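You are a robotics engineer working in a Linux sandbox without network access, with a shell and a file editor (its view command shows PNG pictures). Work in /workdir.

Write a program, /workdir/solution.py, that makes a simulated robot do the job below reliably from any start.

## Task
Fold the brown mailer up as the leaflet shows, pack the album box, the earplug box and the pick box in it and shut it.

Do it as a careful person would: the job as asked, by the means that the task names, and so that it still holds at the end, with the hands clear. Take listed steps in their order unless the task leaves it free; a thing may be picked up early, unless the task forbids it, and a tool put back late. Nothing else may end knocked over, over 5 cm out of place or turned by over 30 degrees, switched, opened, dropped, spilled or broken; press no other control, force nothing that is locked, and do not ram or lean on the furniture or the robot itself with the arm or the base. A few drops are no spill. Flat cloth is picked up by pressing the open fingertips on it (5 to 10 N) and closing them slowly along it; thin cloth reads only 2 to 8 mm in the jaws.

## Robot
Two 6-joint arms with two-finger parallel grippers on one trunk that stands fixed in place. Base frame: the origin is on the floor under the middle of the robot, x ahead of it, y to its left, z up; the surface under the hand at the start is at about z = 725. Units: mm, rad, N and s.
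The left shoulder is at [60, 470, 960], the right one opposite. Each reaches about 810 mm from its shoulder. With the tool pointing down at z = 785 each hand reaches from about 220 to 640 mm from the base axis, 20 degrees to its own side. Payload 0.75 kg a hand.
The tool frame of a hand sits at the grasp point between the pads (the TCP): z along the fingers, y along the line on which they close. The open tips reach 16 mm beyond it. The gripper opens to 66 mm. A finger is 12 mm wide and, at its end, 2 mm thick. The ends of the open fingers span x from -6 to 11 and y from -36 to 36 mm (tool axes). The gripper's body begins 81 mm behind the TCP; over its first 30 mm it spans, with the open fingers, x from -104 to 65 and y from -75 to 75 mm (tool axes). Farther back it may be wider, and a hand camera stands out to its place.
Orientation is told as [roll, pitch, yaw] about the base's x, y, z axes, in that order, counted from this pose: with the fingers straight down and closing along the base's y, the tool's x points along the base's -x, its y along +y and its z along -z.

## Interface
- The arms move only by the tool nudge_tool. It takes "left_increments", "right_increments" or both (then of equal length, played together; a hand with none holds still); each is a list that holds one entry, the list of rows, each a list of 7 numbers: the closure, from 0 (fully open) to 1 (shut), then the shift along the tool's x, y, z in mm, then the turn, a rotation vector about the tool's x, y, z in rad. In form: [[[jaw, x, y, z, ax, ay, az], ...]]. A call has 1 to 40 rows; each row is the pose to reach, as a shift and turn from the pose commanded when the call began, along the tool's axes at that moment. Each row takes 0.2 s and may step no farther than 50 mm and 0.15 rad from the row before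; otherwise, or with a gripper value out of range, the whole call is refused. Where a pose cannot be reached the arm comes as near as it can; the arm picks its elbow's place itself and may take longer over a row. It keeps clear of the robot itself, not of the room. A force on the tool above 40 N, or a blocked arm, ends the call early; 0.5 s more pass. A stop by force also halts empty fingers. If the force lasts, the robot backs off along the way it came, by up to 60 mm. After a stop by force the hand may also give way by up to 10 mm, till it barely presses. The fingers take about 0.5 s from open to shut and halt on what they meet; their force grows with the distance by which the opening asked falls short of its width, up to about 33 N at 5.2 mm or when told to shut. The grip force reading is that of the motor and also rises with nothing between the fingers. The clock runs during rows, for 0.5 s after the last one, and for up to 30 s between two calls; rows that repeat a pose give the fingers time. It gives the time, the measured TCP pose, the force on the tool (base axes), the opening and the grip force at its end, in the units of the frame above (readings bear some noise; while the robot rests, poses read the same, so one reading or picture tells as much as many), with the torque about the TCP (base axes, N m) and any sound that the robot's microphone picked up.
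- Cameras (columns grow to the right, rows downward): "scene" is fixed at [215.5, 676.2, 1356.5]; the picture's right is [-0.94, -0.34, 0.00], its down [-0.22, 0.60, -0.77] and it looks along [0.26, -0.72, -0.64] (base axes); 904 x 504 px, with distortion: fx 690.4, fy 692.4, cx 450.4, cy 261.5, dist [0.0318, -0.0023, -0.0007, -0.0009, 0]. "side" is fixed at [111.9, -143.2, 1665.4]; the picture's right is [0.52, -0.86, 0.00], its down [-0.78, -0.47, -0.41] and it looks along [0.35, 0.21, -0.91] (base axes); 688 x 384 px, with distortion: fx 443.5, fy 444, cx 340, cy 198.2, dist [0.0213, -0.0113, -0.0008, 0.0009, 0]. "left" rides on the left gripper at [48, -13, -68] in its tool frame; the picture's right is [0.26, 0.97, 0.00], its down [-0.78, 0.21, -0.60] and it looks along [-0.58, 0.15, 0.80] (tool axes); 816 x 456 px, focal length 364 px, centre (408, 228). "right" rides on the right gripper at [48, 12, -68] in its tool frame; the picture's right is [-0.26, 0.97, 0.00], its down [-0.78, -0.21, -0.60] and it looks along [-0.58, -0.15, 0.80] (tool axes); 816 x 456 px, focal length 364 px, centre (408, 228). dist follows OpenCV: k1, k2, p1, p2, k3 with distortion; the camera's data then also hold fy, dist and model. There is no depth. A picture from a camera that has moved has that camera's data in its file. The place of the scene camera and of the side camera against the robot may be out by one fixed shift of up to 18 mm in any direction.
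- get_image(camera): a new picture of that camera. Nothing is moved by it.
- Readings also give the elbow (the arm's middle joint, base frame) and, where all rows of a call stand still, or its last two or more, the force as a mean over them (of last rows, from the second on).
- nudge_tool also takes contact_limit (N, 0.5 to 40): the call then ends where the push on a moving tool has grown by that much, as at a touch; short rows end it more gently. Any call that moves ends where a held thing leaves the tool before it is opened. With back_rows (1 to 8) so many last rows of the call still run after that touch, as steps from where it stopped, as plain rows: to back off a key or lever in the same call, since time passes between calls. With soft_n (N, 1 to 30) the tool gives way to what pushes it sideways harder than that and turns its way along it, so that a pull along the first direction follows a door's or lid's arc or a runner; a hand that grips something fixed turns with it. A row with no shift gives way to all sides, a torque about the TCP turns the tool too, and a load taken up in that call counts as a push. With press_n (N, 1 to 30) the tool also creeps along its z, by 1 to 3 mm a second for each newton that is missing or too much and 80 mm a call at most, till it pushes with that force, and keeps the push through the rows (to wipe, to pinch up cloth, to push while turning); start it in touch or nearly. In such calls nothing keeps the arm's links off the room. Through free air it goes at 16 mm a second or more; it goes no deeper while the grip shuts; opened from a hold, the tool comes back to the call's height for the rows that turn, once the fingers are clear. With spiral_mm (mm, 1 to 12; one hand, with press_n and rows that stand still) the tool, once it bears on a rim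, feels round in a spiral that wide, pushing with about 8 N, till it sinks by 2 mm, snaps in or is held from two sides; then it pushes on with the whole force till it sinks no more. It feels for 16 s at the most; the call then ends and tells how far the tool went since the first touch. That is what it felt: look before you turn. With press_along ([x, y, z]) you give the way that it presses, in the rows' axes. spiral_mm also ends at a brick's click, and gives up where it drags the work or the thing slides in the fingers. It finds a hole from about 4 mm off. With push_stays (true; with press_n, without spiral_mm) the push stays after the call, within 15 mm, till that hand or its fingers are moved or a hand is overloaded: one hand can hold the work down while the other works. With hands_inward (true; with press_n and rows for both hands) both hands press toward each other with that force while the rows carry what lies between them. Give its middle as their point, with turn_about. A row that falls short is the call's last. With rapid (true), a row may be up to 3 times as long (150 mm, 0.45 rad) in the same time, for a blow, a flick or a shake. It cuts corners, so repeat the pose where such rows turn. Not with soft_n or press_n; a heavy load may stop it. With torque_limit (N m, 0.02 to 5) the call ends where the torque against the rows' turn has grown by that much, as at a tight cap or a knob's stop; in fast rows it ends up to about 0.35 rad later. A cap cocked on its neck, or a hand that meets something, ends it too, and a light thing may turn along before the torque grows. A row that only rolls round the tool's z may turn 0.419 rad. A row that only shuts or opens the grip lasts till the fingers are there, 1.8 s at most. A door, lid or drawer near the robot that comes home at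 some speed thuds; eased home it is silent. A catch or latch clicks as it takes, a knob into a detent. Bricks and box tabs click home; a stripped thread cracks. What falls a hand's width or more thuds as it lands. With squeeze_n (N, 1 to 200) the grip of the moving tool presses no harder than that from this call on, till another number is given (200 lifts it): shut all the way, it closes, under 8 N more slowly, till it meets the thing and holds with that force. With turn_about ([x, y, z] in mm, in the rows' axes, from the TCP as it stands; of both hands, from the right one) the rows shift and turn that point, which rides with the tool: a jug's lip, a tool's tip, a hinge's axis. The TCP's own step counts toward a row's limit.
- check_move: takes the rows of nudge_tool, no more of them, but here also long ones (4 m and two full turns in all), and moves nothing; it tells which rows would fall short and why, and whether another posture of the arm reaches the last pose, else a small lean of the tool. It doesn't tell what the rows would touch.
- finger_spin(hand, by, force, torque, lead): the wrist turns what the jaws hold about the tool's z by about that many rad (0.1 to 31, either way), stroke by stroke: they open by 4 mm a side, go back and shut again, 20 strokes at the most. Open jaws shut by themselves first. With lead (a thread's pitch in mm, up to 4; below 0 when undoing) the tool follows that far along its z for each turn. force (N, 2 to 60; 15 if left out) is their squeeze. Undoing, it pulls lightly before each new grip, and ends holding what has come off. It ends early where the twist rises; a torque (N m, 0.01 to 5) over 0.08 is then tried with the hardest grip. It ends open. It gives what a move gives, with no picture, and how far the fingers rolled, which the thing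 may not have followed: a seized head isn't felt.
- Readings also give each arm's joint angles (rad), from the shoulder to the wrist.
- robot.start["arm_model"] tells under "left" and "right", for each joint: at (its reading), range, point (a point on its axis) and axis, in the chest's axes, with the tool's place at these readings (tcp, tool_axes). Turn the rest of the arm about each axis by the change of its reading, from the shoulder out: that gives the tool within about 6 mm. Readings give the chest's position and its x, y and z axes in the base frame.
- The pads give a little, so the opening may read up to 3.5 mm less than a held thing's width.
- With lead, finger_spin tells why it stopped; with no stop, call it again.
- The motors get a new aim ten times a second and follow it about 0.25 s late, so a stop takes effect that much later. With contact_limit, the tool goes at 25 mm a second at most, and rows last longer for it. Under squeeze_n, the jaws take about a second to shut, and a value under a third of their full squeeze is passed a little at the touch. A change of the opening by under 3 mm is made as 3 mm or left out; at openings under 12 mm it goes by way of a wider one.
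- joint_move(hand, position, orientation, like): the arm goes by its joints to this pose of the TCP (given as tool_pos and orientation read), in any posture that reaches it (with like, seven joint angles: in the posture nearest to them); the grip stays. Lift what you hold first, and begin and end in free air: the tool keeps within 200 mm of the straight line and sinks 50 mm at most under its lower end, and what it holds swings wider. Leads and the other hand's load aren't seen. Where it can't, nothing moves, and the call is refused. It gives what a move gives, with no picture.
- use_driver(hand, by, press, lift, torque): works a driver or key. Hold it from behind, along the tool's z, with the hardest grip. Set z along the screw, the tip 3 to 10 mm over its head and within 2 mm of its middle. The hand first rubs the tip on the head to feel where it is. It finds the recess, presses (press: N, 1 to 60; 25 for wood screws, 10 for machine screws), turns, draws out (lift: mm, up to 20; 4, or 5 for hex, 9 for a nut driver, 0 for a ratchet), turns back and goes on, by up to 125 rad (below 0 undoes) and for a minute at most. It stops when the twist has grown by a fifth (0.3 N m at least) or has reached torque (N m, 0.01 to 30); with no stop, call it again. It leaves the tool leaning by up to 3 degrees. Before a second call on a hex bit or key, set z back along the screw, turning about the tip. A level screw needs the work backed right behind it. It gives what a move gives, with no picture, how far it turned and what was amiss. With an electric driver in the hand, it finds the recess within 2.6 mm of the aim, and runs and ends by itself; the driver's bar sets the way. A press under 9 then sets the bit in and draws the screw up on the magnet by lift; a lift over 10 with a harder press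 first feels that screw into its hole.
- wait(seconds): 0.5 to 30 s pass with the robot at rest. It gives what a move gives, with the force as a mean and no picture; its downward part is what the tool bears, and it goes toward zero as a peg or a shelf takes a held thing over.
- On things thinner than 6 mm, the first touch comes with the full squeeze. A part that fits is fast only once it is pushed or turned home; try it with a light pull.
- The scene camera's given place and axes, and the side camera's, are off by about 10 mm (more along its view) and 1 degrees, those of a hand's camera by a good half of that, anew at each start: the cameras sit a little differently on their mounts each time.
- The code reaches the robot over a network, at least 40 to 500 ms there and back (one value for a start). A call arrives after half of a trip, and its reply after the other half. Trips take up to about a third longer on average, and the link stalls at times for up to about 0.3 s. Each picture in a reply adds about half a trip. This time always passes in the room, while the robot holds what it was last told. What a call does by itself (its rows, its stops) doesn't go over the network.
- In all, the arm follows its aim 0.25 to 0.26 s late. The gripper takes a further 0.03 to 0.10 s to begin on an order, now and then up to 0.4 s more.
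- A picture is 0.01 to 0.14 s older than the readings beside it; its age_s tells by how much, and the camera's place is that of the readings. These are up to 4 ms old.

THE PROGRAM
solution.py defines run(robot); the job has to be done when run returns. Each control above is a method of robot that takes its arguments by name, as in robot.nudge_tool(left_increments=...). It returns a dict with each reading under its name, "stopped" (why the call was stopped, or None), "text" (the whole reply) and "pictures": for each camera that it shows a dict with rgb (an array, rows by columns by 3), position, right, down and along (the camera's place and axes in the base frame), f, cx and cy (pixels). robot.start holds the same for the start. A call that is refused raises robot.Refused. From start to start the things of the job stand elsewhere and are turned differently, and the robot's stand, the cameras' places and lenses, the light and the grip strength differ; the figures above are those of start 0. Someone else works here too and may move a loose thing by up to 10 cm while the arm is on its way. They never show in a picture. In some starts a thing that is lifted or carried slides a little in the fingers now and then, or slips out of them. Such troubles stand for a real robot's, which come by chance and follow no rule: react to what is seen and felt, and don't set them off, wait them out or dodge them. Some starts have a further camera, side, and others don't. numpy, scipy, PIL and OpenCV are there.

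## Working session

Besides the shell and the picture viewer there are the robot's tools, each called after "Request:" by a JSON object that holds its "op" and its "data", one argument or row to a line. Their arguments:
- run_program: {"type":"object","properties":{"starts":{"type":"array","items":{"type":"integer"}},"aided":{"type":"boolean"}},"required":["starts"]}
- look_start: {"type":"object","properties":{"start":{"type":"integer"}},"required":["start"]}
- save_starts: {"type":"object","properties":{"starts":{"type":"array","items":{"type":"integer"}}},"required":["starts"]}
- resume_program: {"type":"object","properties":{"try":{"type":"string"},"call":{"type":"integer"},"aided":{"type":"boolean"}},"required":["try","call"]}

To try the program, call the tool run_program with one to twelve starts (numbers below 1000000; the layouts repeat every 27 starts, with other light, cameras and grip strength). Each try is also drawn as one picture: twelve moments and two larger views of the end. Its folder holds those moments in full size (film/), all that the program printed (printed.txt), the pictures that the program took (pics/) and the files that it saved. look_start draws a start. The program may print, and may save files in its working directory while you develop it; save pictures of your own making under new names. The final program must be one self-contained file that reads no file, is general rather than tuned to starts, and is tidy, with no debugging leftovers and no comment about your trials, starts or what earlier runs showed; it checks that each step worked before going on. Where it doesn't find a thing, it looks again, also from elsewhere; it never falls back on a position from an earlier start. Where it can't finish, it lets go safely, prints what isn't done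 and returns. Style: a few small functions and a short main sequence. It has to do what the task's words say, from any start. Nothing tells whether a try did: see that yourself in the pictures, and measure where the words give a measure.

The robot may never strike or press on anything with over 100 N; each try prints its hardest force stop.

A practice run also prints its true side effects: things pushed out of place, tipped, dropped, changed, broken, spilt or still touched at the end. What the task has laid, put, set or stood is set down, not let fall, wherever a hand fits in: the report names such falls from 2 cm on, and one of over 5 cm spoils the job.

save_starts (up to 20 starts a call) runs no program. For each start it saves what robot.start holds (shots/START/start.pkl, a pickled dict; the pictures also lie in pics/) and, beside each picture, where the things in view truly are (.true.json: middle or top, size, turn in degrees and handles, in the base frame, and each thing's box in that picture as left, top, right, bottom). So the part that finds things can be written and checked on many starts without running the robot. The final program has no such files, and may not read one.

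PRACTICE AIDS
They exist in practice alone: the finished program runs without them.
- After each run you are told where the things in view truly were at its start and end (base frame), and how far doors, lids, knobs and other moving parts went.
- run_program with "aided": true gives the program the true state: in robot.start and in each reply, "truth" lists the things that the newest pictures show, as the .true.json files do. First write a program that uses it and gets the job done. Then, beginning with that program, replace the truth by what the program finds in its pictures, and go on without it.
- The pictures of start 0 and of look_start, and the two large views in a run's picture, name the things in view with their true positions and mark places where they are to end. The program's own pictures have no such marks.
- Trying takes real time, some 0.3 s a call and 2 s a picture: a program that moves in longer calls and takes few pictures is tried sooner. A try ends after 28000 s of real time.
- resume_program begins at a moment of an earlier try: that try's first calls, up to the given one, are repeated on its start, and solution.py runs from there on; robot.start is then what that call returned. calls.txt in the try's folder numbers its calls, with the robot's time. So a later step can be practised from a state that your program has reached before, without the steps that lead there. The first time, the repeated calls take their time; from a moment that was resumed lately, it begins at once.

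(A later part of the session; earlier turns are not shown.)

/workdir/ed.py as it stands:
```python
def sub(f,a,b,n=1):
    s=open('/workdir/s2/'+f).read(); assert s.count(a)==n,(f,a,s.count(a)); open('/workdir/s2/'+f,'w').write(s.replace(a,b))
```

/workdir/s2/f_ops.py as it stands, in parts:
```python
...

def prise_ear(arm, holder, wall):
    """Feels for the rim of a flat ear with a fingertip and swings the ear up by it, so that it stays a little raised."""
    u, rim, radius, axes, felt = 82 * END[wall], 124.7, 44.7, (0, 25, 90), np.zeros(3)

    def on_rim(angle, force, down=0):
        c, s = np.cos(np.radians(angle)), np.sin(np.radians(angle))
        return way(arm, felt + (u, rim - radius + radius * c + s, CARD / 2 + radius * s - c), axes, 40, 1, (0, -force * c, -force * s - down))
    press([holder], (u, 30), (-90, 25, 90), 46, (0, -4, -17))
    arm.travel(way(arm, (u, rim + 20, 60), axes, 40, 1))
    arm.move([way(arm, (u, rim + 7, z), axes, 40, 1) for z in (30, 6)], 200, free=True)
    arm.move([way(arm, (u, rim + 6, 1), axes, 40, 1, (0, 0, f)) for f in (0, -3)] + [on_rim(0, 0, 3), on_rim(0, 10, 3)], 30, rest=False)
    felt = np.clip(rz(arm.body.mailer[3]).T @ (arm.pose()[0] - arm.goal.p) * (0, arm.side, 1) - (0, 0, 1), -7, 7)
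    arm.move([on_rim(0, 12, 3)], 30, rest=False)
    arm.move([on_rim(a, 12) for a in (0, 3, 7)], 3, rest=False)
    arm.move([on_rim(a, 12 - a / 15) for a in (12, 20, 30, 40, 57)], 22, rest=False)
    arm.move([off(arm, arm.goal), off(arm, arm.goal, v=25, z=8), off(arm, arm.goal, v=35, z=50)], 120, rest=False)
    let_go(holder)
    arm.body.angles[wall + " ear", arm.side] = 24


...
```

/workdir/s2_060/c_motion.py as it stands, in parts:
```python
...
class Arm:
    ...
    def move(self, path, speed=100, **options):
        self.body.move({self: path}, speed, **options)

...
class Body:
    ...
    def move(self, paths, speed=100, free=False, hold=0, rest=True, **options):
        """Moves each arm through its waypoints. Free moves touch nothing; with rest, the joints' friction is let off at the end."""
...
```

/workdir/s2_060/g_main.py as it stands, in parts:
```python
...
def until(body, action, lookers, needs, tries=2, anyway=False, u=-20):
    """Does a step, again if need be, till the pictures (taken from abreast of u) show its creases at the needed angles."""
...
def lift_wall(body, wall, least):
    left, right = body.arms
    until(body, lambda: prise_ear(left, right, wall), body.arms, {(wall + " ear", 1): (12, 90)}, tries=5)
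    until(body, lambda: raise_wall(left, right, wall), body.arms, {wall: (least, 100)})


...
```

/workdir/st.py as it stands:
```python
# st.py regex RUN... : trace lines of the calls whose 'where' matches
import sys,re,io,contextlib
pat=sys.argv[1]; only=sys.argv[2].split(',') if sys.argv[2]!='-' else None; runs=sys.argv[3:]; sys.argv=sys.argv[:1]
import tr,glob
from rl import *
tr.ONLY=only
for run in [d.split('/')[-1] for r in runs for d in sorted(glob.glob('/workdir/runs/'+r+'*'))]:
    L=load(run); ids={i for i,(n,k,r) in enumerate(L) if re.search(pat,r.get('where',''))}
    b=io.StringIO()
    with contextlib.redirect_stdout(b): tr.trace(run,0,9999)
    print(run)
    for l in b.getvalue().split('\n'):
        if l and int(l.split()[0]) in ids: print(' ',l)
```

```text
truly, parts that move: brown mailer right lid wing turns from 90 (shut) to 0 (open) degrees: 0 at the start, 0 to 0.1 on the way, 0.1 at the end; brown mailer lid turns from 90 (shut) to 0 (open) degrees: -0 at the start, -0.6 to 13.7 on the way, 5.1 at the end; brown mailer tuck flap turns from 90 (shut) to 0 (open) degrees: -0 at the start, -0 to 0.6 on the way, 0.6 at the end; brown mailer right back ear turns from 90 (shut) to 0 (open) degrees: 0 at the start, -1.7 to 0.1 on the way, -1.3 at the end; brown mailer back wall turns from 90 (shut) to 0 (open) degrees: -0 at the start, -0 to 80.9 on the way, 64.9 at the end; brown mailer left inner wall turns from 90 (shut) to 0 (open) degrees: -0 at the start, -0 to 1.3 on the way, 1.1 at the end; brown mailer left lid wing turns from 90 (shut) to 0 (open) degrees: 0 at the start, -4 to 0.1 on the way, -1.2 at the end; brown mailer left wall top turns from 90 (shut) to 0 (open) degrees: -0 at the start, -0 to 1.2 on the way, 1.2 at the end
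cpu 26

start 1114: the program ran to its end; ended at 484 s after 206 calls; force stops 0; side effects: none; picture: runs/061_start1114/film.png
truly, at the start (base frame, mm): brown mailer middle [265.0, 54.0, 726.0], turned -100.0 degrees; album box middle [383.0, 299.0, 733.0], turned 147.0 degrees; brown mailer inside top [269.0, 54.0, 728.0], turned -100.0 degrees; earplug box middle [361.0, -208.0, 733.0], turned -88.0 degrees; pick box middle [536.0, 358.0, 733.0], turned -96.0 degrees; brown mailer right outer wall middle [245.0, -63.0, 726.0], turned to -0.0 degrees (shut 90.0, open 0.0); brown mailer right back ear middle [330.0, -60.0, 726.0], turned to 0.0 degrees (shut 90.0, open 0.0); brown mailer right wall top middle [238.0, -101.0, 726.0], turned to -0.0 degrees (shut 90.0, open 0.0); brown mailer back wall middle [349.0, 40.0, 726.0], turned to -0.0 degrees (shut 90.0, open 0.0); brown mailer right inner wall middle [232.0, -139.0, 726.0], turned to -0.0 degrees (shut 90.0, open 0.0); brown mailer right front ear middle [166.0, -32.0, 726.0], turned to -0.0 degrees (shut 90.0, open 0.0); brown mailer right lid wing middle [412.0, -71.0, 726.0], turned to 0.0 degrees (shut 90.0, open 0.0); brown mailer front wall middle [182.0, 69.0, 726.0], turned to 0.0 degrees (shut 90.0, open 0.0); brown mailer lid middle [430.0, 26.0, 726.0], turned to -0.0 degrees (shut 90.0, open 0.0); brown mailer left back ear middle [364.0, 140.0, 726.0], turned to 0.0 degrees (shut 90.0, open 0.0); brown mailer left outer wall middle [285.0, 172.0, 726.0], turned to -0.0 degrees (shut 90.0, open 0.0)
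truly, at the end (base frame, mm): brown mailer middle [364.0, 2.0, 727.0], turned -91.0 degrees; album box middle [518.0, 282.0, 733.0], turned 179.0 degrees; brown mailer inside top [368.0, 2.0, 728.0], turned -91.0 degrees; earplug box middle [511.0, -291.0, 733.0], turned 0.0 degrees; pick box middle [536.0, 358.0, 733.0], turned -96.0 degrees; brown mailer right lid wing middle [456.0, -98.0, 835.0], turned to 0.1 degrees (shut 90.0, open 0.0); brown mailer left lid wing middle [461.0, 98.0, 835.0], turned to -1.1 degrees (shut 90.0, open 0.0); brown mailer left front ear middle [303.0, 103.0, 759.0], turned to 23.2 degrees (shut 90.0, open 0.0); brown mailer right front ear middle [293.0, -98.0, 754.0], turned to 1.3 degrees (shut 90.0, open 0.0); brown mailer right inner wall middle [360.0, -194.0, 728.0], turned to 0.0 degrees (shut 90.0, open 0.0); brown mailer left inner wall middle [368.0, 197.0, 728.0], turned to 1.1 degrees (shut 90.0, open 0.0); brown mailer right wall top middle [361.0, -156.0, 727.0], turned to 1.0 degrees (shut 90.0, open 0.0); brown mailer left wall top middle [367.0, 159.0, 727.0], turned to 1.0 degrees (shut 90.0, open 0.0); brown mailer left back ear middle [423.0, 101.0, 760.0], turned to 17.6 degrees (shut 90.0, open 0.0); brown mailer right back ear middle [425.0, -101.0, 757.0], turned to -1.4 degrees (shut 90.0, open 0.0); brown mailer right outer wall middle [362.0, -117.0, 727.0], turned to 0.3 degrees (shut 90.0, open 0.0)
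truly, parts that move: brown mailer right outer wall turns from 90 (shut) to 0 (open) degrees: -0 at the start, -0.1 to 1.4 on the way, 0.3 at the end; brown mailer right back ear turns from 90 (shut) to 0 (open) degrees: 0 at the start, -1.5 to 0.2 on the way, -1.4 at the end; brown mailer right wall top turns from 90 (shut) to 0 (open) degrees: -0 at the start, -0 to 2.4 on the way, 1 at the end; brown mailer back wall turns from 90 (shut) to 0 (open) degrees: -0 at the start, -0 to 130.3 on the way, 65.9 at the end; brown mailer right inner wall turns from 90 (shut) to 0 (open) degrees: -0 at the start, -0 to -0 on the way, 0 at the end; brown mailer right front ear turns from 90 (shut) to 0 (open) degrees: -0 at the start, -0 to 1.4 on the way, 1.3 at the end; brown mailer right lid wing turns from 90 (shut) to 0 (open) degrees: 0 at the start, 0 to 0.1 on the way, 0.1 at the end; brown mailer front wall turns from 90 (shut) to 0 (open) degrees: 0 at the start, 0 to 97.7 on the way, 52.6 at the end
Trying again: the album box is not where it was seen
cpu 26

start 1127: the program ran to its end; ended at 417 s after 191 calls; force stops 0; side effects: none; picture: runs/061_start1127/film.png
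truly, at the start (base frame, mm): brown mailer middle [350.0, 4.0, 726.0], turned -113.0 degrees; album box middle [485.0, 286.0, 733.0], turned 143.0 degrees; brown mailer inside top [354.0, 3.0, 728.0], turned -113.0 degrees; earplug box middle [388.0, -256.0, 733.0], turned 32.0 degrees; pick box middle [616.0, 286.0, 733.0], turned 99.0 degrees; brown mailer left inner wall middle [428.0, 184.0, 726.0], turned to -0.0 degrees (shut 90.0, open 0.0); brown mailer right outer wall middle [303.0, -105.0, 726.0], turned to -0.0 degrees (shut 90.0, open 0.0); brown mailer right wall top middle [288.0, -141.0, 726.0], turned to -0.0 degrees (shut 90.0, open 0.0); brown mailer right back ear middle [386.0, -122.0, 726.0], turned to 0.0 degrees (shut 90.0, open 0.0); brown mailer left wall top middle [413.0, 149.0, 726.0], turned to -0.0 degrees (shut 90.0, open 0.0); brown mailer right inner wall middle [273.0, -176.0, 726.0], turned to -0.0 degrees (shut 90.0, open 0.0); brown mailer right front ear middle [234.0, -56.0, 726.0], turned to -0.0 degrees (shut 90.0, open 0.0); brown mailer back wall middle [428.0, -29.0, 726.0], turned to -0.0 degrees (shut 90.0, open 0.0); brown mailer left outer wall middle [397.0, 113.0, 726.0], turned to -0.0 degrees (shut 90.0, open 0.0); brown mailer right lid wing middle [464.0, -152.0, 726.0], turned to 0.0 degrees (shut 90.0, open 0.0); brown mailer left front ear middle [314.0, 130.0, 726.0], turned to -0.0 degrees (shut 90.0, open 0.0)
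truly, at the end (base frame, mm): brown mailer middle [365.0, 1.0, 726.0], turned -91.0 degrees; album box middle [498.0, 302.0, 733.0], turned 150.0 degrees; brown mailer inside top [369.0, 1.0, 728.0], turned -91.0 degrees; earplug box middle [512.0, -299.0, 733.0], turned -119.0 degrees; pick box middle [616.0, 286.0, 733.0], turned 99.0 degrees; brown mailer right lid wing middle [459.0, -98.0, 834.0], turned to 0.1 degrees (shut 90.0, open 0.0); brown mailer left lid wing middle [461.0, 98.0, 834.0], turned to -1.2 degrees (shut 90.0, open 0.0); brown mailer left front ear middle [303.0, 101.0, 759.0], turned to 23.2 degrees (shut 90.0, open 0.0); brown mailer right inner wall middle [363.0, -195.0, 728.0], turned to -0.0 degrees (shut 90.0, open 0.0); brown mailer right front ear middle [295.0, -100.0, 754.0], turned to 1.3 degrees (shut 90.0, open 0.0); brown mailer right wall top middle [363.0, -157.0, 727.0], turned to 1.1 degrees (shut 90.0, open 0.0); brown mailer left inner wall middle [367.0, 197.0, 728.0], turned to 1.2 degrees (shut 90.0, open 0.0); brown mailer left wall top middle [366.0, 159.0, 727.0], turned to 1.1 degrees (shut 90.0, open 0.0); brown mailer left back ear middle [424.0, 101.0, 760.0], turned to 13.8 degrees (shut 90.0, open 0.0); brown mailer right back ear middle [427.0, -101.0, 757.0], turned to -1.4 degrees (shut 90.0, open 0.0); brown mailer right outer wall middle [364.0, -118.0, 727.0], turned to 0.5 degrees (shut 90.0, open 0.0)
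truly, parts that move: brown mailer left inner wall turns from 90 (shut) to 0 (open) degrees: -0 at the start, -0 to 1.3 on the way, 1.2 at the end; brown mailer right outer wall turns from 90 (shut) to 0 (open) degrees: -0 at the start, -0.2 to 1 on the way, 0.5 at the end; brown mailer right wall top turns from 90 (shut) to 0 (open) degrees: -0 at the start, -0 to 2.2 on the way, 1.1 at the end; brown mailer right back ear turns from 90 (shut) to 0 (open) degrees: 0 at the start, -1.4 to 0.2 on the way, -1.4 at the end; brown mailer left wall top turns from 90 (shut) to 0 (open) degrees: -0 at the start, -0 to 1.3 on the way, 1.1 at the end; brown mailer right inner wall turns from 90 (shut) to 0 (open) degrees: -0 at the start, -0 to -0 on the way, -0 at the end; brown mailer right front ear turns from 90 (shut) to 0 (open) degrees: -0 at the start, -0 to 1.4 on the way, 1.3 at the end; brown mailer back wall turns from 90 (shut) to 0 (open) degrees: -0 at the start, -0 to 131.4 on the way, 66.4 at the end
cpu 25

start 1133: the program ran to its end; ended at 380 s after 182 calls; force stops 0; side effects: none; picture: runs/061_start1133/film.png
truly, at the start (base frame, mm): brown mailer middle [319.0, -8.0, 726.0], turned -88.0 degrees; album box middle [429.0, 226.0, 733.0], turned 101.0 degrees; brown mailer inside top [323.0, -8.0, 728.0], turned -88.0 degrees; earplug box middle [519.0, -240.0, 733.0], turned 37.0 degrees; pick box middle [536.0, 250.0, 733.0], turned -73.0 degrees; brown mailer left inner wall middle [313.0, 188.0, 726.0], turned to -0.0 degrees (shut 90.0, open 0.0); brown mailer left wall top middle [314.0, 150.0, 726.0], turned to -0.0 degrees (shut 90.0, open 0.0); brown mailer left back ear middle [399.0, 96.0, 726.0], turned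 to 0.0 degrees (shut 90.0, open 0.0); brown mailer left outer wall middle [315.0, 111.0, 726.0], turned to -0.0 degrees (shut 90.0, open 0.0); brown mailer left lid wing middle [482.0, 95.0, 726.0], turned to 0.0 degrees (shut 90.0, open 0.0); brown mailer left front ear middle [233.0, 91.0, 726.0], turned to -0.0 degrees (shut 90.0, open 0.0); brown mailer back wall middle [403.0, -5.0, 726.0], turned to -0.0 degrees (shut 90.0, open 0.0); brown mailer right outer wall middle [323.0, -127.0, 726.0], turned to -0.0 degrees (shut 90.0, open 0.0); brown mailer right wall top middle [324.0, -165.0, 726.0], turned to -0.0 degrees (shut 90.0, open 0.0); brown mailer right inner wall middle [325.0, -203.0, 726.0], turned to -0.0 degrees (shut 90.0, open 0.0); brown mailer right back ear middle [405.0, -107.0, 726.0], turned to 0.0 degrees (shut 90.0, open 0.0)
truly, at the end (base frame, mm): brown mailer middle [364.0, -2.0, 727.0], turned -92.0 degrees; album box middle [506.0, 329.0, 733.0], turned 180.0 degrees; brown mailer inside top [368.0, -2.0, 728.0], turned -92.0 degrees; earplug box middle [515.0, -302.0, 733.0], turned -1.0 degrees; pick box middle [536.0, 250.0, 733.0], turned -73.0 degrees; brown mailer right lid wing middle [456.0, -103.0, 834.0], turned to 0.1 degrees (shut 90.0, open 0.0); brown mailer left lid wing middle [463.0, 93.0, 834.0], turned to -1.2 degrees (shut 90.0, open 0.0); brown mailer left front ear middle [304.0, 99.0, 759.0], turned to 25.6 degrees (shut 90.0, open 0.0); brown mailer right inner wall middle [358.0, -198.0, 727.0], turned to -0.0 degrees (shut 90.0, open 0.0); brown mailer right front ear middle [291.0, -101.0, 753.0], turned to 1.3 degrees (shut 90.0, open 0.0); brown mailer right wall top middle [359.0, -160.0, 727.0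], turned to 1.0 degrees (shut 90.0, open 0.0); brown mailer left inner wall middle [370.0, 194.0, 728.0], turned to 1.1 degrees (shut 90.0, open 0.0); brown mailer left wall top middle [369.0, 156.0, 727.0], turned to 1.0 degrees (shut 90.0, open 0.0); brown mailer right back ear middle [425.0, -105.0, 757.0], turned to -1.4 degrees (shut 90.0, open 0.0); brown mailer left back ear middle [425.0, 97.0, 760.0], turned to 17.2 degrees (shut 90.0, open 0.0); brown mailer right outer wall middle [361.0, -121.0, 727.0], turned to 0.1 degrees (shut 90.0, open 0.0)
truly, parts that move: brown mailer left inner wall turns from 90 (shut) to 0 (open) degrees: -0 at the start, -0 to 1.3 on the way, 1.1 at the end; brown mailer left wall top turns from 90 (shut) to 0 (open) degrees: -0 at the start, -0 to 1.3 on the way, 1 at the end; brown mailer left back ear turns from 90 (shut) to 0 (open) degrees: 0 at the start, 0 to 36 on the way, 17.2 at the end; brown mailer left outer wall turns from 90 (shut) to 0 (open) degrees: -0 at the start, -0.1 to -0 on the way, -0 at the end; brown mailer left lid wing turns from 90 (shut) to 0 (open) degrees: 0 at the start, -6 to 0.1 on the way, -1.2 at the end; brown mailer left front ear turns from 90 (shut) to 0 (open) degrees: -0 at the start, -0 to 57.3 on the way, 25.6 at the end; brown mailer back wall turns from 90 (shut) to 0 (open) degrees: -0 at the start, -0 to 130.2 on the way, 65.4 at the end; brown mailer right outer wall turns from 90 (shut) to 0 (open) degrees: -0 at the start, -0.1 to 1.4 on the way, 0.1 at the end
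cpu 24

start 1113: the program ran to its end; ended at 430 s after 210 calls; force stops 0; side effects: none; picture: runs/061_start1113/film.png
truly, at the start (base frame, mm): brown mailer middle [258.0, 11.0, 726.0], turned -104.0 degrees; album box middle [429.0, 307.0, 733.0], turned 13.0 degrees; brown mailer inside top [262.0, 10.0, 728.0], turned -104.0 degrees; earplug box middle [367.0, -262.0, 733.0], turned -153.0 degrees; pick box middle [529.0, 148.0, 733.0], turned 62.0 degrees; brown mailer right lid wing middle [395.0, -125.0, 726.0], turned to 0.0 degrees (shut 90.0, open 0.0); brown mailer right back ear middle [313.0, -108.0, 726.0], turned to 0.0 degrees (shut 90.0, open 0.0); brown mailer lid middle [420.0, -30.0, 726.0], turned to -0.0 degrees (shut 90.0, open 0.0); brown mailer left inner wall middle [306.0, 201.0, 726.0], turned to -0.0 degrees (shut 90.0, open 0.0); brown mailer tuck flap middle [497.0, -50.0, 726.0], turned to -0.0 degrees (shut 90.0, open 0.0); brown mailer back wall middle [340.0, -10.0, 726.0], turned to -0.0 degrees (shut 90.0, open 0.0); brown mailer left wall top middle [297.0, 164.0, 726.0], turned to -0.0 degrees (shut 90.0, open 0.0); brown mailer right outer wall middle [228.0, -104.0, 726.0], turned to -0.0 degrees (shut 90.0, open 0.0); brown mailer right wall top middle [219.0, -142.0, 726.0], turned to -0.0 degrees (shut 90.0, open 0.0); brown mailer left back ear middle [363.0, 89.0, 726.0], turned to 0.0 degrees (shut 90.0, open 0.0); brown mailer right inner wall middle [209.0, -178.0, 726.0], turned to -0.0 degrees (shut 90.0, open 0.0)
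truly, at the end (base frame, mm): brown mailer middle [361.0, 2.0, 726.0], turned -91.0 degrees; album box middle [497.0, 301.0, 733.0], turned 0.0 degrees; brown mailer inside top [365.0, 2.0, 728.0], turned -91.0 degrees; earplug box middle [508.0, -303.0, 733.0], turned 0.0 degrees; pick box middle [610.0, 342.0, 733.0], turned 0.0 degrees; brown mailer right lid wing middle [455.0, -98.0, 834.0], turned to 0.1 degrees (shut 90.0, open 0.0); brown mailer left lid wing middle [460.0, 98.0, 834.0], turned to -1.2 degrees (shut 90.0, open 0.0); brown mailer left front ear middle [300.0, 103.0, 759.0], turned to 24.3 degrees (shut 90.0, open 0.0); brown mailer right inner wall middle [357.0, -194.0, 728.0], turned to 0.0 degrees (shut 90.0, open 0.0); brown mailer right front ear middle [290.0, -98.0, 754.0], turned to 1.3 degrees (shut 90.0, open 0.0); brown mailer left inner wall middle [365.0, 198.0, 728.0], turned to 1.1 degrees (shut 90.0, open 0.0); brown mailer right wall top middle [358.0, -156.0, 727.0], turned to 1.1 degrees (shut 90.0, open 0.0); brown mailer left wall top middle [364.0, 160.0, 727.0], turned to 1.1 degrees (shut 90.0, open 0.0); brown mailer left back ear middle [421.0, 101.0, 760.0], turned to 14.8 degrees (shut 90.0, open 0.0); brown mailer right back ear middle [423.0, -101.0, 757.0], turned to -1.4 degrees (shut 90.0, open 0.0); brown mailer right outer wall middle [359.0, -117.0, 727.0], turned to 0.2 degrees (shut 90.0, open 0.0)
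truly, parts that move: brown mailer right lid wing turns from 90 (shut) to 0 (open) degrees: 0 at the start, 0 to 0.1 on the way, 0.1 at the end; brown mailer right back ear turns from 90 (shut) to 0 (open) degrees: 0 at the start, -1.4 to 0.2 on the way, -1.4 at the end; brown mailer lid turns from 90 (shut) to 0 (open) degrees: -0 at the start, -0.9 to 9.2 on the way, 1 at the end; brown mailer left inner wall turns from 90 (shut) to 0 (open) degrees: -0 at the start, -0 to 1.3 on the way, 1.1 at the end; brown mailer tuck flap turns from 90 (shut) to 0 (open) degrees: -0 at the start, -0 to 0.8 on the way, 0.8 at the end; brown mailer back wall turns from 90 (shut) to 0 (open) degrees: -0 at the start, -0 to 81.9 on the way, 66.1 at the end; brown mailer left wall top turns from 90 (shut) to 0 (open) degrees: -0 at the start, -0 to 1.2 on the way, 1.1 at the end; brown mailer right outer wall turns from 90 (shut) to 0 (open) degrees: -0 at the start, -0.1 to 1 on the way, 0.2 at the end
cpu 27

start 1119: the program ran to its end; ended at 434 s after 192 calls; force stops 0; side effects: none; picture: runs/061_start1119/film.png
truly, at the start (base frame, mm): brown mailer middle [279.0, -118.0, 726.0], turned -83.0 degrees; album box middle [374.0, 161.0, 733.0], turned -38.0 degrees; brown mailer inside top [283.0, -117.0, 728.0], turned -83.0 degrees; earplug box middle [487.0, -287.0, 733.0], turned -139.0 degrees; pick box middle [494.0, 123.0, 733.0], turned -74.0 degrees; brown mailer right lid wing middle [456.0, -194.0, 726.0], turned to 0.0 degrees (shut 90.0, open 0.0); brown mailer right back ear middle [374.0, -208.0, 726.0], turned to 0.0 degrees (shut 90.0, open 0.0); brown mailer right inner wall middle [303.0, -312.0, 726.0], turned to -0.0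 degrees (shut 90.0, open 0.0); brown mailer right wall top middle [299.0, -274.0, 726.0], turned to -0.0 degrees (shut 90.0, open 0.0); brown mailer left wall top middle [259.0, 39.0, 726.0], turned to -0.0 degrees (shut 90.0, open 0.0); brown mailer left inner wall middle [254.0, 77.0, 726.0], turned to -0.0 degrees (shut 90.0, open 0.0); brown mailer right outer wall middle [294.0, -236.0, 726.0], turned to -0.0 degrees (shut 90.0, open 0.0); brown mailer left outer wall middle [264.0, 0.0, 726.0], turned to -0.0 degrees (shut 90.0, open 0.0); brown mailer left back ear middle [348.0, -6.0, 726.0], turned to 0.0 degrees (shut 90.0, open 0.0); brown mailer left front ear middle [184.0, -27.0, 726.0], turned to -0.0 degrees (shut 90.0, open 0.0); brown mailer lid middle [445.0, -97.0, 726.0], turned to -0.0 degrees (shut 90.0, open 0.0)
truly, at the end (base frame, mm): brown mailer middle [361.0, -2.0, 726.0], turned -90.0 degrees; album box middle [511.0, 236.0, 733.0], turned -1.0 degrees; brown mailer inside top [365.0, -2.0, 728.0], turned -90.0 degrees; earplug box middle [487.0, -287.0, 733.0], turned -139.0 degrees; pick box middle [610.0, 245.0, 733.0], turned 0.0 degrees; brown mailer right lid wing middle [457.0, -101.0, 834.0], turned to 0.2 degrees (shut 90.0, open 0.0); brown mailer left lid wing middle [458.0, 95.0, 834.0], turned to 0.1 degrees (shut 90.0, open 0.0); brown mailer left front ear middle [298.0, 98.0, 758.0], turned to 21.8 degrees (shut 90.0, open 0.0); brown mailer right front ear middle [291.0, -103.0, 754.0], turned to 1.3 degrees (shut 90.0, open 0.0); brown mailer right inner wall middle [360.0, -198.0, 728.0], turned to -0.0 degrees (shut 90.0, open 0.0); brown mailer left inner wall middle [362.0, 193.0, 728.0], turned to 1.0 degrees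 (shut 90.0, open 0.0); brown mailer right wall top middle [360.0, -160.0, 727.0], turned to 1.0 degrees (shut 90.0, open 0.0); brown mailer left wall top middle [362.0, 156.0, 727.0], turned to 1.0 degrees (shut 90.0, open 0.0); brown mailer left back ear middle [420.0, 98.0, 760.0], turned to 14.2 degrees (shut 90.0, open 0.0); brown mailer right back ear middle [424.0, -104.0, 757.0], turned to -1.4 degrees (shut 90.0, open 0.0); brown mailer right outer wall middle [360.0, -121.0, 727.0], turned to 0.2 degrees (shut 90.0, open 0.0)
truly, parts that move: brown mailer right lid wing turns from 90 (shut) to 0 (open) degrees: 0 at the start, 0 to 0.2 on the way, 0.2 at the end; brown mailer right back ear turns from 90 (shut) to 0 (open) degrees: 0 at the start, -1.4 to 0.1 on the way, -1.4 at the end; brown mailer right inner wall turns from 90 (shut) to 0 (open) degrees: -0 at the start, -0 to -0 on the way, -0 at the end; brown mailer right wall top turns from 90 (shut) to 0 (open) degrees: -0 at the start, -0 to 1.9 on the way, 1 at the end; brown mailer left wall top turns from 90 (shut) to 0 (open) degrees: -0 at the start, -0 to 1.3 on the way, 1 at the end; brown mailer left inner wall turns from 90 (shut) to 0 (open) degrees: -0 at the start, -0 to 1.3 on the way, 1 at the end; brown mailer right outer wall turns from 90 (shut) to 0 (open) degrees: -0 at the start, -0.1 to 1.2 on the way, 0.2 at the end; brown mailer left outer wall turns from 90 (shut) to 0 (open) degrees: -0 at the start, -0.2 to 0.1 on the way, 0 at the end
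cpu 25

start 1131: the program ran to its end; ended at 538 s after 241 calls; force stops 0; side effects: none; picture: runs/061_start1131/film.png
truly, at the start (base frame, mm): brown mailer middle [274.0, 159.0, 726.0], turned -82.0 degrees; album box middle [344.0, 426.0, 733.0], turned 25.0 degrees; brown mailer inside top [278.0, 160.0, 728.0], turned -82.0 degrees; earplug box middle [398.0, -88.0, 733.0], turned 139.0 degrees; pick box middle [457.0, 395.0, 733.0], turned 153.0 degrees; brown mailer right outer wall middle [290.0, 41.0, 726.0], turned to -0.0 degrees (shut 90.0, open 0.0); brown mailer right wall top middle [295.0, 3.0, 726.0], turned to -0.0 degrees (shut 90.0, open 0.0); brown mailer right inner wall middle [300.0, -35.0, 726.0], turned to -0.0 degrees (shut 90.0, open 0.0); brown mailer right front ear middle [205.0, 48.0, 726.0], turned to -0.0 degrees (shut 90.0, open 0.0); brown mailer right back ear middle [369.0, 70.0, 726.0], turned to 0.0 degrees (shut 90.0, open 0.0); brown mailer front wall middle [190.0, 148.0, 726.0], turned to 0.0 degrees (shut 90.0, open 0.0); brown mailer back wall middle [358.0, 171.0, 726.0], turned to -0.0 degrees (shut 90.0, open 0.0); brown mailer right lid wing middle [452.0, 85.0, 726.0], turned to 0.0 degrees (shut 90.0, open 0.0); brown mailer lid middle [440.0, 182.0, 726.0], turned to -0.0 degrees (shut 90.0, open 0.0); brown mailer left front ear middle [178.0, 249.0, 726.0], turned to -0.0 degrees (shut 90.0, open 0.0); brown mailer left back ear middle [342.0, 271.0, 726.0], turned to 0.0 degrees (shut 90.0, open 0.0)
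truly, at the end (base frame, mm): brown mailer middle [369.0, -8.0, 727.0], turned -91.0 degrees; album box middle [488.0, 357.0, 733.0], turned 30.0 degrees; brown mailer inside top [373.0, -8.0, 728.0], turned -91.0 degrees; earplug box middle [521.0, -244.0, 733.0], turned 179.0 degrees; pick box middle [560.0, 305.0, 733.0], turned 179.0 degrees; brown mailer right lid wing middle [465.0, -107.0, 834.0], turned to 0.1 degrees (shut 90.0, open 0.0); brown mailer left lid wing middle [467.0, 89.0, 834.0], turned to -1.1 degrees (shut 90.0, open 0.0); brown mailer left front ear middle [307.0, 92.0, 759.0], turned to 26.6 degrees (shut 90.0, open 0.0); brown mailer right front ear middle [298.0, -109.0, 753.0], turned to 1.3 degrees (shut 90.0, open 0.0); brown mailer right inner wall middle [367.0, -204.0, 727.0], turned to -0.0 degrees (shut 90.0, open 0.0); brown mailer left inner wall middle [371.0, 187.0, 728.0], turned to 1.1 degrees (shut 90.0, open 0.0); brown mailer right wall top middle [367.0, -166.0, 727.0], turned to 1.0 degrees (shut 90.0, open 0.0); brown mailer left wall top middle [370.0, 150.0, 727.0], turned to 1.0 degrees (shut 90.0, open 0.0); brown mailer left back ear middle [427.0, 92.0, 760.0], turned to 16.8 degrees (shut 90.0, open 0.0); brown mailer right back ear middle [432.0, -110.0, 757.0], turned to -1.3 degrees (shut 90.0, open 0.0); brown mailer right outer wall middle [368.0, -127.0, 727.0], turned to 0.1 degrees (shut 90.0, open 0.0)
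truly, parts that move: brown mailer right outer wall turns from 90 (shut) to 0 (open) degrees: -0 at the start, -0.1 to 1.2 on the way, 0.1 at the end; brown mailer right wall top turns from 90 (shut) to 0 (open) degrees: -0 at the start, -0 to 2 on the way, 1 at the end; brown mailer right inner wall turns from 90 (shut) to 0 (open) degrees: -0 at the start, -0 to -0 on the way, -0 at the end; brown mailer right front ear turns from 90 (shut) to 0 (open) degrees: -0 at the start, -0 to 1.4 on the way, 1.3 at the end; brown mailer right back ear turns from 90 (shut) to 0 (open) degrees: 0 at the start, -1.5 to 0.1 on the way, -1.3 at the end; brown mailer front wall turns from 90 (shut) to 0 (open) degrees: 0 at the start, 0 to 96.4 on the way, 51.8 at the end; brown mailer back wall turns from 90 (shut) to 0 (open) degrees: -0 at the start, -0 to 130.8 on the way, 65.3 at the end; brown mailer right lid wing turns from 90 (shut) to 0 (open) degrees: 0 at the start, 0 to 0.1 on the way, 0.1 at the end
cpu 30

start 1129: the program ran to its end; ended at 388 s after 191 calls; force stops 0; side effects: none; picture: runs/061_start1129/film.png
truly, at the start (base frame, mm): brown mailer middle [244.0, 59.0, 726.0], turned -66.0 degrees; album box middle [347.0, 314.0, 733.0], turned 10.0 degrees; brown mailer inside top [248.0, 60.0, 728.0], turned -66.0 degrees; earplug box middle [512.0, -115.0, 733.0], turned 37.0 degrees; pick box middle [581.0, 259.0, 733.0], turned 0.0 degrees; brown mailer right wall top middle [308.0, -86.0, 726.0], turned to -0.0 degrees (shut 90.0, open 0.0); brown mailer right outer wall middle [292.0, -50.0, 726.0], turned to -0.0 degrees (shut 90.0, open 0.0); brown mailer right back ear middle [361.0, 0.0, 726.0], turned to 0.0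 degrees (shut 90.0, open 0.0); brown mailer right inner wall middle [323.0, -120.0, 726.0], turned to -0.0 degrees (shut 90.0, open 0.0); brown mailer left lid wing middle [357.0, 216.0, 726.0], turned to 0.0 degrees (shut 90.0, open 0.0); brown mailer right lid wing middle [436.0, 36.0, 726.0], turned to 0.0 degrees (shut 90.0, open 0.0); brown mailer right front ear middle [209.0, -68.0, 726.0], turned to -0.0 degrees (shut 90.0, open 0.0); brown mailer back wall middle [322.0, 93.0, 726.0], turned to -0.0 degrees (shut 90.0, open 0.0); brown mailer left back ear middle [279.0, 185.0, 726.0], turned to 0.0 degrees (shut 90.0, open 0.0); brown mailer lid middle [397.0, 127.0, 726.0], turned to -0.0 degrees (shut 90.0, open 0.0); brown mailer tuck flap middle [470.0, 159.0, 726.0], turned to -0.0 degrees (shut 90.0, open 0.0)
truly, at the end (base frame, mm): brown mailer middle [364.0, -1.0, 726.0], turned -92.0 degrees; album box middle [504.0, 298.0, 733.0], turned 29.0 degrees; brown mailer inside top [368.0, -1.0, 728.0], turned -92.0 degrees; earplug box middle [510.0, -304.0, 733.0], turned -1.0 degrees; pick box middle [581.0, 259.0, 733.0], turned 0.0 degrees; brown mailer right lid wing middle [457.0, -101.0, 834.0], turned to 0.1 degrees (shut 90.0, open 0.0); brown mailer left lid wing middle [462.0, 94.0, 834.0], turned to 0.2 degrees (shut 90.0, open 0.0); brown mailer left front ear middle [303.0, 101.0, 758.0], turned to 22.0 degrees (shut 90.0, open 0.0); brown mailer right front ear middle [292.0, -101.0, 754.0], turned to 1.3 degrees (shut 90.0, open 0.0); brown mailer right inner wall middle [358.0, -197.0, 728.0], turned to -0.0 degrees (shut 90.0, open 0.0); brown mailer left inner wall middle [369.0, 195.0, 728.0], turned to 1.1 degrees (shut 90.0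, open 0.0); brown mailer right wall top middle [359.0, -159.0, 727.0], turned to 1.1 degrees (shut 90.0, open 0.0); brown mailer left wall top middle [368.0, 157.0, 727.0], turned to 1.1 degrees (shut 90.0, open 0.0); brown mailer left back ear middle [424.0, 98.0, 760.0], turned to 17.4 degrees (shut 90.0, open 0.0); brown mailer right back ear middle [424.0, -104.0, 757.0], turned to -1.4 degrees (shut 90.0, open 0.0); brown mailer right outer wall middle [360.0, -120.0, 727.0], turned to 0.2 degrees (shut 90.0, open 0.0)
truly, parts that move: brown mailer right wall top turns from 90 (shut) to 0 (open) degrees: -0 at the start, -0 to 2.5 on the way, 1.1 at the end; brown mailer right outer wall turns from 90 (shut) to 0 (open) degrees: -0 at the start, -0.1 to 1.3 on the way, 0.2 at the end; brown mailer right back ear turns from 90 (shut) to 0 (open) degrees: 0 at the start, -1.5 to 0.2 on the way, -1.4 at the end; brown mailer right inner wall turns from 90 (shut) to 0 (open) degrees: -0 at the start, -0 to -0 on the way, -0 at the end; brown mailer left lid wing turns from 90 (shut) to 0 (open) degrees: 0 at the start, 0 to 0.2 on the way, 0.2 at the end; brown mailer right lid wing turns from 90 (shut) to 0 (open) degrees: 0 at the start, 0 to 0.1 on the way, 0.1 at the end; brown mailer right front ear turns from 90 (shut) to 0 (open) degrees: -0 at the start, -0 to 1.4 on the way, 1.3 at the end; brown mailer back wall turns from 90 (shut) to 0 (open) degrees: -0 at the start, -0 to 130.6 on the way, 65.4 at the end
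cpu 26

start 274: the program ran to its end; ended at 449 s after 210 calls; force stops 0; side effects: none; picture: runs/061_start274/film.png
truly, at the start (base frame, mm): brown mailer middle [315.0, 23.0, 726.0], turned -104.0 degrees; album box middle [482.0, 296.0, 733.0], turned 154.0 degrees; brown mailer inside top [319.0, 22.0, 728.0], turned -104.0 degrees; earplug box middle [451.0, -234.0, 733.0], turned -67.0 degrees; pick box middle [528.0, 191.0, 733.0], turned -15.0 degrees; brown mailer left inner wall middle [361.0, 213.0, 726.0], turned to -0.0 degrees (shut 90.0, open 0.0); brown mailer left wall top middle [352.0, 176.0, 726.0], turned to -0.0 degrees (shut 90.0, open 0.0); brown mailer left outer wall middle [343.0, 138.0, 726.0], turned to -0.0 degrees (shut 90.0, open 0.0); brown mailer right outer wall middle [287.0, -93.0, 726.0], turned to -0.0 degrees (shut 90.0, open 0.0); brown mailer right wall top middle [277.0, -131.0, 726.0], turned to -0.0 degrees (shut 90.0, open 0.0); brown mailer right front ear middle [210.0, -56.0, 726.0], turned to -0.0 degrees (shut 90.0, open 0.0); brown mailer left back ear middle [419.0, 102.0, 726.0], turned to 0.0 degrees (shut 90.0, open 0.0); brown mailer right back ear middle [371.0, -95.0, 726.0], turned to 0.0 degrees (shut 90.0, open 0.0); brown mailer right inner wall middle [268.0, -167.0, 726.0], turned to -0.0 degrees (shut 90.0, open 0.0); brown mailer front wall middle [233.0, 43.0, 726.0], turned to 0.0 degrees (shut 90.0, open 0.0); brown mailer back wall middle [397.0, 3.0, 726.0], turned to -0.0 degrees (shut 90.0, open 0.0)
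truly, at the end (base frame, mm): brown mailer middle [368.0, -1.0, 726.0], turned -89.0 degrees; album box middle [504.0, 304.0, 733.0], turned 150.0 degrees; brown mailer inside top [372.0, -1.0, 728.0], turned -89.0 degrees; earplug box middle [516.0, -299.0, 733.0], turned 1.0 degrees; pick box middle [612.0, 335.0, 733.0], turned 1.0 degrees; brown mailer right lid wing middle [466.0, -97.0, 834.0], turned to 0.1 degrees (shut 90.0, open 0.0); brown mailer left lid wing middle [462.0, 99.0, 834.0], turned to -1.2 degrees (shut 90.0, open 0.0); brown mailer left front ear middle [303.0, 97.0, 758.0], turned to 22.0 degrees (shut 90.0, open 0.0); brown mailer right front ear middle [302.0, -104.0, 754.0], turned to 1.3 degrees (shut 90.0, open 0.0); brown mailer right inner wall middle [373.0, -197.0, 728.0], turned to -0.0 degrees (shut 90.0, open 0.0); brown mailer left inner wall middle [363.0, 195.0, 728.0], turned to 1.1 degrees (shut 90.0, open 0.0); brown mailer right wall top middle [372.0, -159.0, 727.0], turned to 1.1 degrees (shut 90.0, open 0.0); brown mailer left wall top middle [364.0, 157.0, 727.0], turned to 1.1 degrees (shut 90.0, open 0.0); brown mailer left back ear middle [423.0, 101.0, 760.0], turned to 15.6 degrees (shut 90.0, open 0.0); brown mailer right back ear middle [434.0, -101.0, 757.0], turned to -1.4 degrees (shut 90.0, open 0.0); brown mailer right outer wall middle [371.0, -120.0, 727.0], turned to 0.1 degrees (shut 90.0, open 0.0)
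truly, parts that move: brown mailer left inner wall turns from 90 (shut) to 0 (open) degrees: -0 at the start, -0 to 1.3 on the way, 1.1 at the end; brown mailer left wall top turns from 90 (shut) to 0 (open) degrees: -0 at the start, -0 to 1.3 on the way, 1.1 at the end; brown mailer left outer wall turns from 90 (shut) to 0 (open) degrees: -0 at the start, -0.3 to -0 on the way, 0 at the end; brown mailer right outer wall turns from 90 (shut) to 0 (open) degrees: -0 at the start, -0.1 to 1.2 on the way, 0.1 at the end; brown mailer right wall top turns from 90 (shut) to 0 (open) degrees: -0 at the start, -0 to 2.1 on the way, 1.1 at the end; brown mailer right front ear turns from 90 (shut) to 0 (open) degrees: -0 at the start, -0 to 1.4 on the way, 1.3 at the end; brown mailer left back ear turns from 90 (shut) to 0 (open) degrees: 0 at the start, 0 to 50.3 on the way, 15.6 at the end; brown mailer right back ear turns from 90 (shut) to 0 (open) degrees: 0 at the start, -1.5 to 0.1 on the way, -1.4 at the end
cpu 28

start 292: the program ran to its end; ended at 390 s after 191 calls; force stops 0; side effects: none; picture: runs/061_start292/film.png
truly, at the start (base frame, mm): brown mailer middle [244.0, 59.0, 726.0], turned -66.0 degrees; album box middle [347.0, 314.0, 733.0], turned 10.0 degrees; brown mailer inside top [248.0, 60.0, 728.0], turned -66.0 degrees; earplug box middle [512.0, -115.0, 733.0], turned 37.0 degrees; pick box middle [581.0, 259.0, 733.0], turned 0.0 degrees; brown mailer right back ear middle [361.0, -1.0, 726.0], turned to 0.0 degrees (shut 90.0, open 0.0); brown mailer right outer wall middle [292.0, -50.0, 726.0], turned to -0.0 degrees (shut 90.0, open 0.0); brown mailer right wall top middle [308.0, -86.0, 726.0], turned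 to -0.0 degrees (shut 90.0, open 0.0); brown mailer right lid wing middle [436.0, 36.0, 726.0], turned to 0.0 degrees (shut 90.0, open 0.0); brown mailer right inner wall middle [323.0, -120.0, 726.0], turned to -0.0 degrees (shut 90.0, open 0.0); brown mailer back wall middle [322.0, 93.0, 726.0], turned to -0.0 degrees (shut 90.0, open 0.0); brown mailer right front ear middle [209.0, -68.0, 726.0], turned to -0.0 degrees (shut 90.0, open 0.0); brown mailer lid middle [397.0, 126.0, 726.0], turned to -0.0 degrees (shut 90.0, open 0.0); brown mailer left lid wing middle [357.0, 215.0, 726.0], turned to 0.0 degrees (shut 90.0, open 0.0); brown mailer front wall middle [167.0, 25.0, 726.0], turned to 0.0 degrees (shut 90.0, open 0.0); brown mailer tuck flap middle [470.0, 158.0, 726.0], turned to -0.0 degrees (shut 90.0, open 0.0)
truly, at the end (base frame, mm): brown mailer middle [365.0, 1.0, 726.0], turned -93.0 degrees; album box middle [505.0, 298.0, 733.0], turned 30.0 degrees; brown mailer inside top [369.0, 1.0, 728.0], turned -93.0 degrees; earplug box middle [509.0, -302.0, 733.0], turned 0.0 degrees; pick box middle [581.0, 259.0, 733.0], turned 0.0 degrees; brown mailer right lid wing middle [457.0, -102.0, 834.0], turned to 0.1 degrees (shut 90.0, open 0.0); brown mailer left lid wing middle [467.0, 94.0, 834.0], turned to -1.2 degrees (shut 90.0, open 0.0); brown mailer left front ear middle [307.0, 104.0, 758.0], turned to 21.8 degrees (shut 90.0, open 0.0); brown mailer right front ear middle [291.0, -97.0, 754.0], turned to 1.3 degrees (shut 90.0, open 0.0); brown mailer left inner wall middle [375.0, 196.0, 728.0], turned to 1.2 degrees (shut 90.0, open 0.0); brown mailer right inner wall middle [356.0, -195.0, 727.0], turned to -0.0 degrees (shut 90.0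, open 0.0); brown mailer left wall top middle [373.0, 158.0, 727.0], turned to 1.1 degrees (shut 90.0, open 0.0); brown mailer right wall top middle [358.0, -157.0, 727.0], turned to 1.1 degrees (shut 90.0, open 0.0); brown mailer left back ear middle [428.0, 99.0, 760.0], turned to 15.4 degrees (shut 90.0, open 0.0); brown mailer right back ear middle [424.0, -104.0, 757.0], turned to -1.4 degrees (shut 90.0, open 0.0); brown mailer left outer wall middle [371.0, 120.0, 727.0], turned to 0.0 degrees (shut 90.0, open 0.0)
truly, parts that move: brown mailer right back ear turns from 90 (shut) to 0 (open) degrees: 0 at the start, -1.4 to 0.1 on the way, -1.4 at the end; brown mailer right outer wall turns from 90 (shut) to 0 (open) degrees: -0 at the start, -0.2 to 1 on the way, 0 at the end; brown mailer right wall top turns from 90 (shut) to 0 (open) degrees: -0 at the start, -0 to 2.3 on the way, 1.1 at the end; brown mailer right lid wing turns from 90 (shut) to 0 (open) degrees: 0 at the start, 0 to 0.1 on the way, 0.1 at the end; brown mailer right inner wall turns from 90 (shut) to 0 (open) degrees: -0 at the start, -0 to -0 on the way, -0 at the end; brown mailer back wall turns from 90 (shut) to 0 (open) degrees: -0 at the start, -0 to 80 on the way, 65.8 at the end; brown mailer right front ear turns from 90 (shut) to 0 (open) degrees: -0 at the start, -0 to 1.4 on the way, 1.3 at the end; brown mailer lid turns from 90 (shut) to 0 (open) degrees: -0 at the start, -0.5 to 8.9 on the way, 1 at the end
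cpu 25
```

```bash
cd /workdir; python3 pr.py 061 | cut -c1-170; DIG=1 python3 st.py 'prise_ear$' Lfe,Lbe 061_start1108 061_start1131 | cut -c1-120
```

```text
061_start1108 back 1 v124 z1.1>1.8 F17,11 e0.4>23
061_start1108 front 1 v125 z1.5>2.5 F19,12 e1.6>22
061_start1113 back 1 v125 z1.4>1.6 F20,13 e0.6>20
061_start1113 front 1 v122 z1.2>3.2 F22,12 e2.2>24
061_start1114 back 1 v121 z1.6>1.9 F20,14 e0.5>24
061_start1114 front 1 v122 z2.0>2.8 F22,12 e1.8>23
061_start1119 back 1 v124 z0.0>0.5 F21,12 e0.7>18
061_start1119 front 1 v125 z0.3>1.6 F22,13 e1.2>21
061_start1127 back 1 v124 z0.7>1.1 F18,12 e0.3>18
061_start1127 front 1 v124 z0.3>2.7 F25,8 e3.4>22
061_start1129 back 1 v123 z0.3>1.2 F23,13 e0.4>24
061_start1129 front 1 v123 z0.8>2.4 F20,12 e1.9>21
061_start1131 back 1 v124 z1.2>3.5 F20,13 e3.1>24
061_start1131 front 2 v125 z2.5>4.2 F19,12 e2.0>5 | v112 z6.3>11.7 F5,0 e39.6>26
061_start1133 back 1 v122 z2.0>2.6 F20,14 e1.0>24
061_start1133 front 1 v122 z2.1>3.6 F20,13 e2.3>25
061_start271 back 2 v124 z1.3>2.9 F17,9 e1.9>4 | v124 z1.2>4.9 F19,8 e8.7>28
061_start271 front 1 v128 z1.4>3.5 F11,7 e2.5>18
061_start274 back 1 v123 z1.4>2.2 F20,14 e0.7>21
061_start274 front 1 v123 z1.7>4.7 F19,12 e3.6>20
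061_start281 back 1 v125 z0.7>2.3 F21,12 e1.0>23
061_start281 front 1 v125 z1.7>3.8 F19,13 e3.0>22
061_start292 back 1 v125 z1.8>2.7 F20,13 e0.5>22
061_start292 front 1 v124 z1.3>3.1 F18,13 e2.0>21
061_start1108
  106 prise_ear l(81,131,6.3)(81,96,22.8)F(-2,2,-0) |M296,1,-5 Lbe=0.1
  107 prise_ear l(81,123,1.7)(80,86,18.7)F(0,15,10) |M296,1,-5 Lbe=0.0
  108 prise_ear l(81,124,1.1)(80,87,18.2)F(-1,17,10) |M296,1,-5 Lbe=0.0
  109 prise_ear l(80,123,1.8)(80,86,18.8)F(7,11,-5) |M296,1,-5 Lbe=0.4
  110 prise_ear l(80,106,36.8)(80,70,53.2)F(-2,10,5) |M296,1,-5 Lbe=52.7
  111 prise_ear l(82,138,88.2)(82,103,104.7)F(4,-4,-3) |M296,1,-5 Lbe=22.9
  164 prise_ear l(-82,132,5.4)(-82,97,21.9)F(-0,1,0) |M362,-2,-1 Lbe=16.8 Lfe=0.1
  165 prise_ear l(-81,125,1.2)(-82,88,18.8)F(0,17,12) |M362,-3,-1 Lbe=16.8 Lfe=0.0
  166 prise_ear l(-81,125,1.5)(-81,88,18.6)F(-1,19,11) |M362,-3,-1 Lbe=16.8 Lfe=0.0
  167 prise_ear l(-82,125,2.5)(-82,87,19.7)F(4,12,-5) |M362,-3,-1 Lbe=16.8 Lfe=1.6
  168 prise_ear l(-82,108,36.6)(-82,72,53.1)F(-1,10,4) |M362,-3,-1 Lbe=16.8 Lfe=51.5
  169 prise_ear l(-82,140,88.6)(-82,104,105.0)F(3,-3,-3) |M362,-3,-1 Lbe=16.8 Lfe=22.1
061_start1131
  130 prise_ear l(82,134,5.5)(82,98,21.9)F(-3,4,0) |M303,17,0 Lbe=0.6
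  131 prise_ear l(84,125,1.3)(84,88,18.4)F(-4,17,10) |M303,17,0 Lbe=0.6
  132 prise_ear l(83,124,1.2)(83,87,18.6)F(-4,20,12) |M303,17,0 Lbe=0.6
  133 prise_ear l(84,124,3.5)(84,86,21.2)F(6,13,-5) |M303,17,0 Lbe=3.1
  134 prise_ear l(83,107,37.3)(83,71,54.2)F(0,6,0) |M303,17,0 Lbe=54.2
  135 prise_ear l(82,139,88.5)(82,103,105.2)F(5,-5,-3) |M303,17,0 Lbe=23.8
  198 prise_ear l(-82,134,4.6)(-82,99,20.9)F(-3,3,1) |M368,-6,0 Lfe=0.2 Lbe=16.8
  199 prise_ear l(-81,125,2.3)(-82,87,20.0)F(-1,19,16) |M368,-7,0 Lfe=0.2 Lbe=16.8
  200 prise_ear l(-80,125,2.5)(-80,87,19.8)F(-2,19,11) |M368,-7,0 Lfe=0.1 Lbe=16.8
  201 prise_ear l(-80,124,4.2)(-81,87,21.4)F(4,12,-4) |M368,-7,0 Lfe=2.0 Lbe=16.8
  202 prise_ear l(-90,101,35.0)(-91,66,51.2)F(-0,2,-5) |M368,-7,0 Lfe=4.7 Lbe=16.8
  203 prise_ear l(-81,139,89.6)(-81,104,105.8)F(2,-4,-2) |M368,-7,0 Lfe=4.7 Lbe=16.8
  214 prise_ear l(-82,131,5.7)(-82,95,22.5)F(-1,1,1) |M368,-7,-1 Lfe=4.7 Lbe=16.8
  215 prise_ear l(-81,123,2.7)(-82,86,20.2)F(0,13,8) |M368,-7,0 Lfe=4.7 Lbe=16.8
  216 prise_ear l(-89,112,6.3)(-90,75,23.8)F(-0,5,-2) |M367,-7,0 Lfe=27.1 Lbe=16.8
  217 prise_ear l(-91,105,11.7)(-93,69,29.4)F(2,0,-6) |M367,-7,0 Lfe=39.6 Lbe=16.8
  218 prise_ear l(-89,104,33.1)(-90,67,49.6)F(-0,2,-6) |M367,-7,0 Lfe=56.7 Lbe=16.8
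  219 prise_ear l(-79,138,89.0)(-79,102,106.1)F(4,-4,-4) |M367,-7,0 Lfe=26.2 Lbe=16.8
```

```bash
cd /workdir; python3 - <<'E'
from ed import sub
sub('f_ops.py','def prise_ear(arm, holder, wall):','def prise_ear(arm, holder, wall, push):')
sub('f_ops.py','''    arm.move([on_rim(0, 12, 3)], 30, rest=False)
    arm.move([on_rim(a, 12) for a in (0, 3, 7)], 3, rest=False)
    arm.move([on_rim(a, 12 - a / 15) for a in (12, 20, 30, 40, 57)], 22, rest=False)
''','''    arm.move([on_rim(0, push, 3)], 30, rest=False)
    arm.move([on_rim(a, push) for a in (0, 3, 7)], 3, rest=False)
    arm.move([on_rim(a, push - a / 15) for a in (12, 20, 30, 40, 57)], 22, rest=False)
''')
sub('g_main.py','''    left, right = body.arms
    until(body, lambda: prise_ear(left, right, wall), body.arms, {(wall + " ear", 1): (12, 90)}, tries=5)
''','''    (left, right), pushes = body.arms, iter((12.5, 12, 14, 15, 16))
    until(body, lambda: prise_ear(left, right, wall, next(pushes)), body.arms, {(wall + " ear", 1): (12, 90)}, tries=5)
''')
E
python3 build2.py from=060_start1108:lift_front until=stand_walls
```

```text
try 060_start1108 call 158
```

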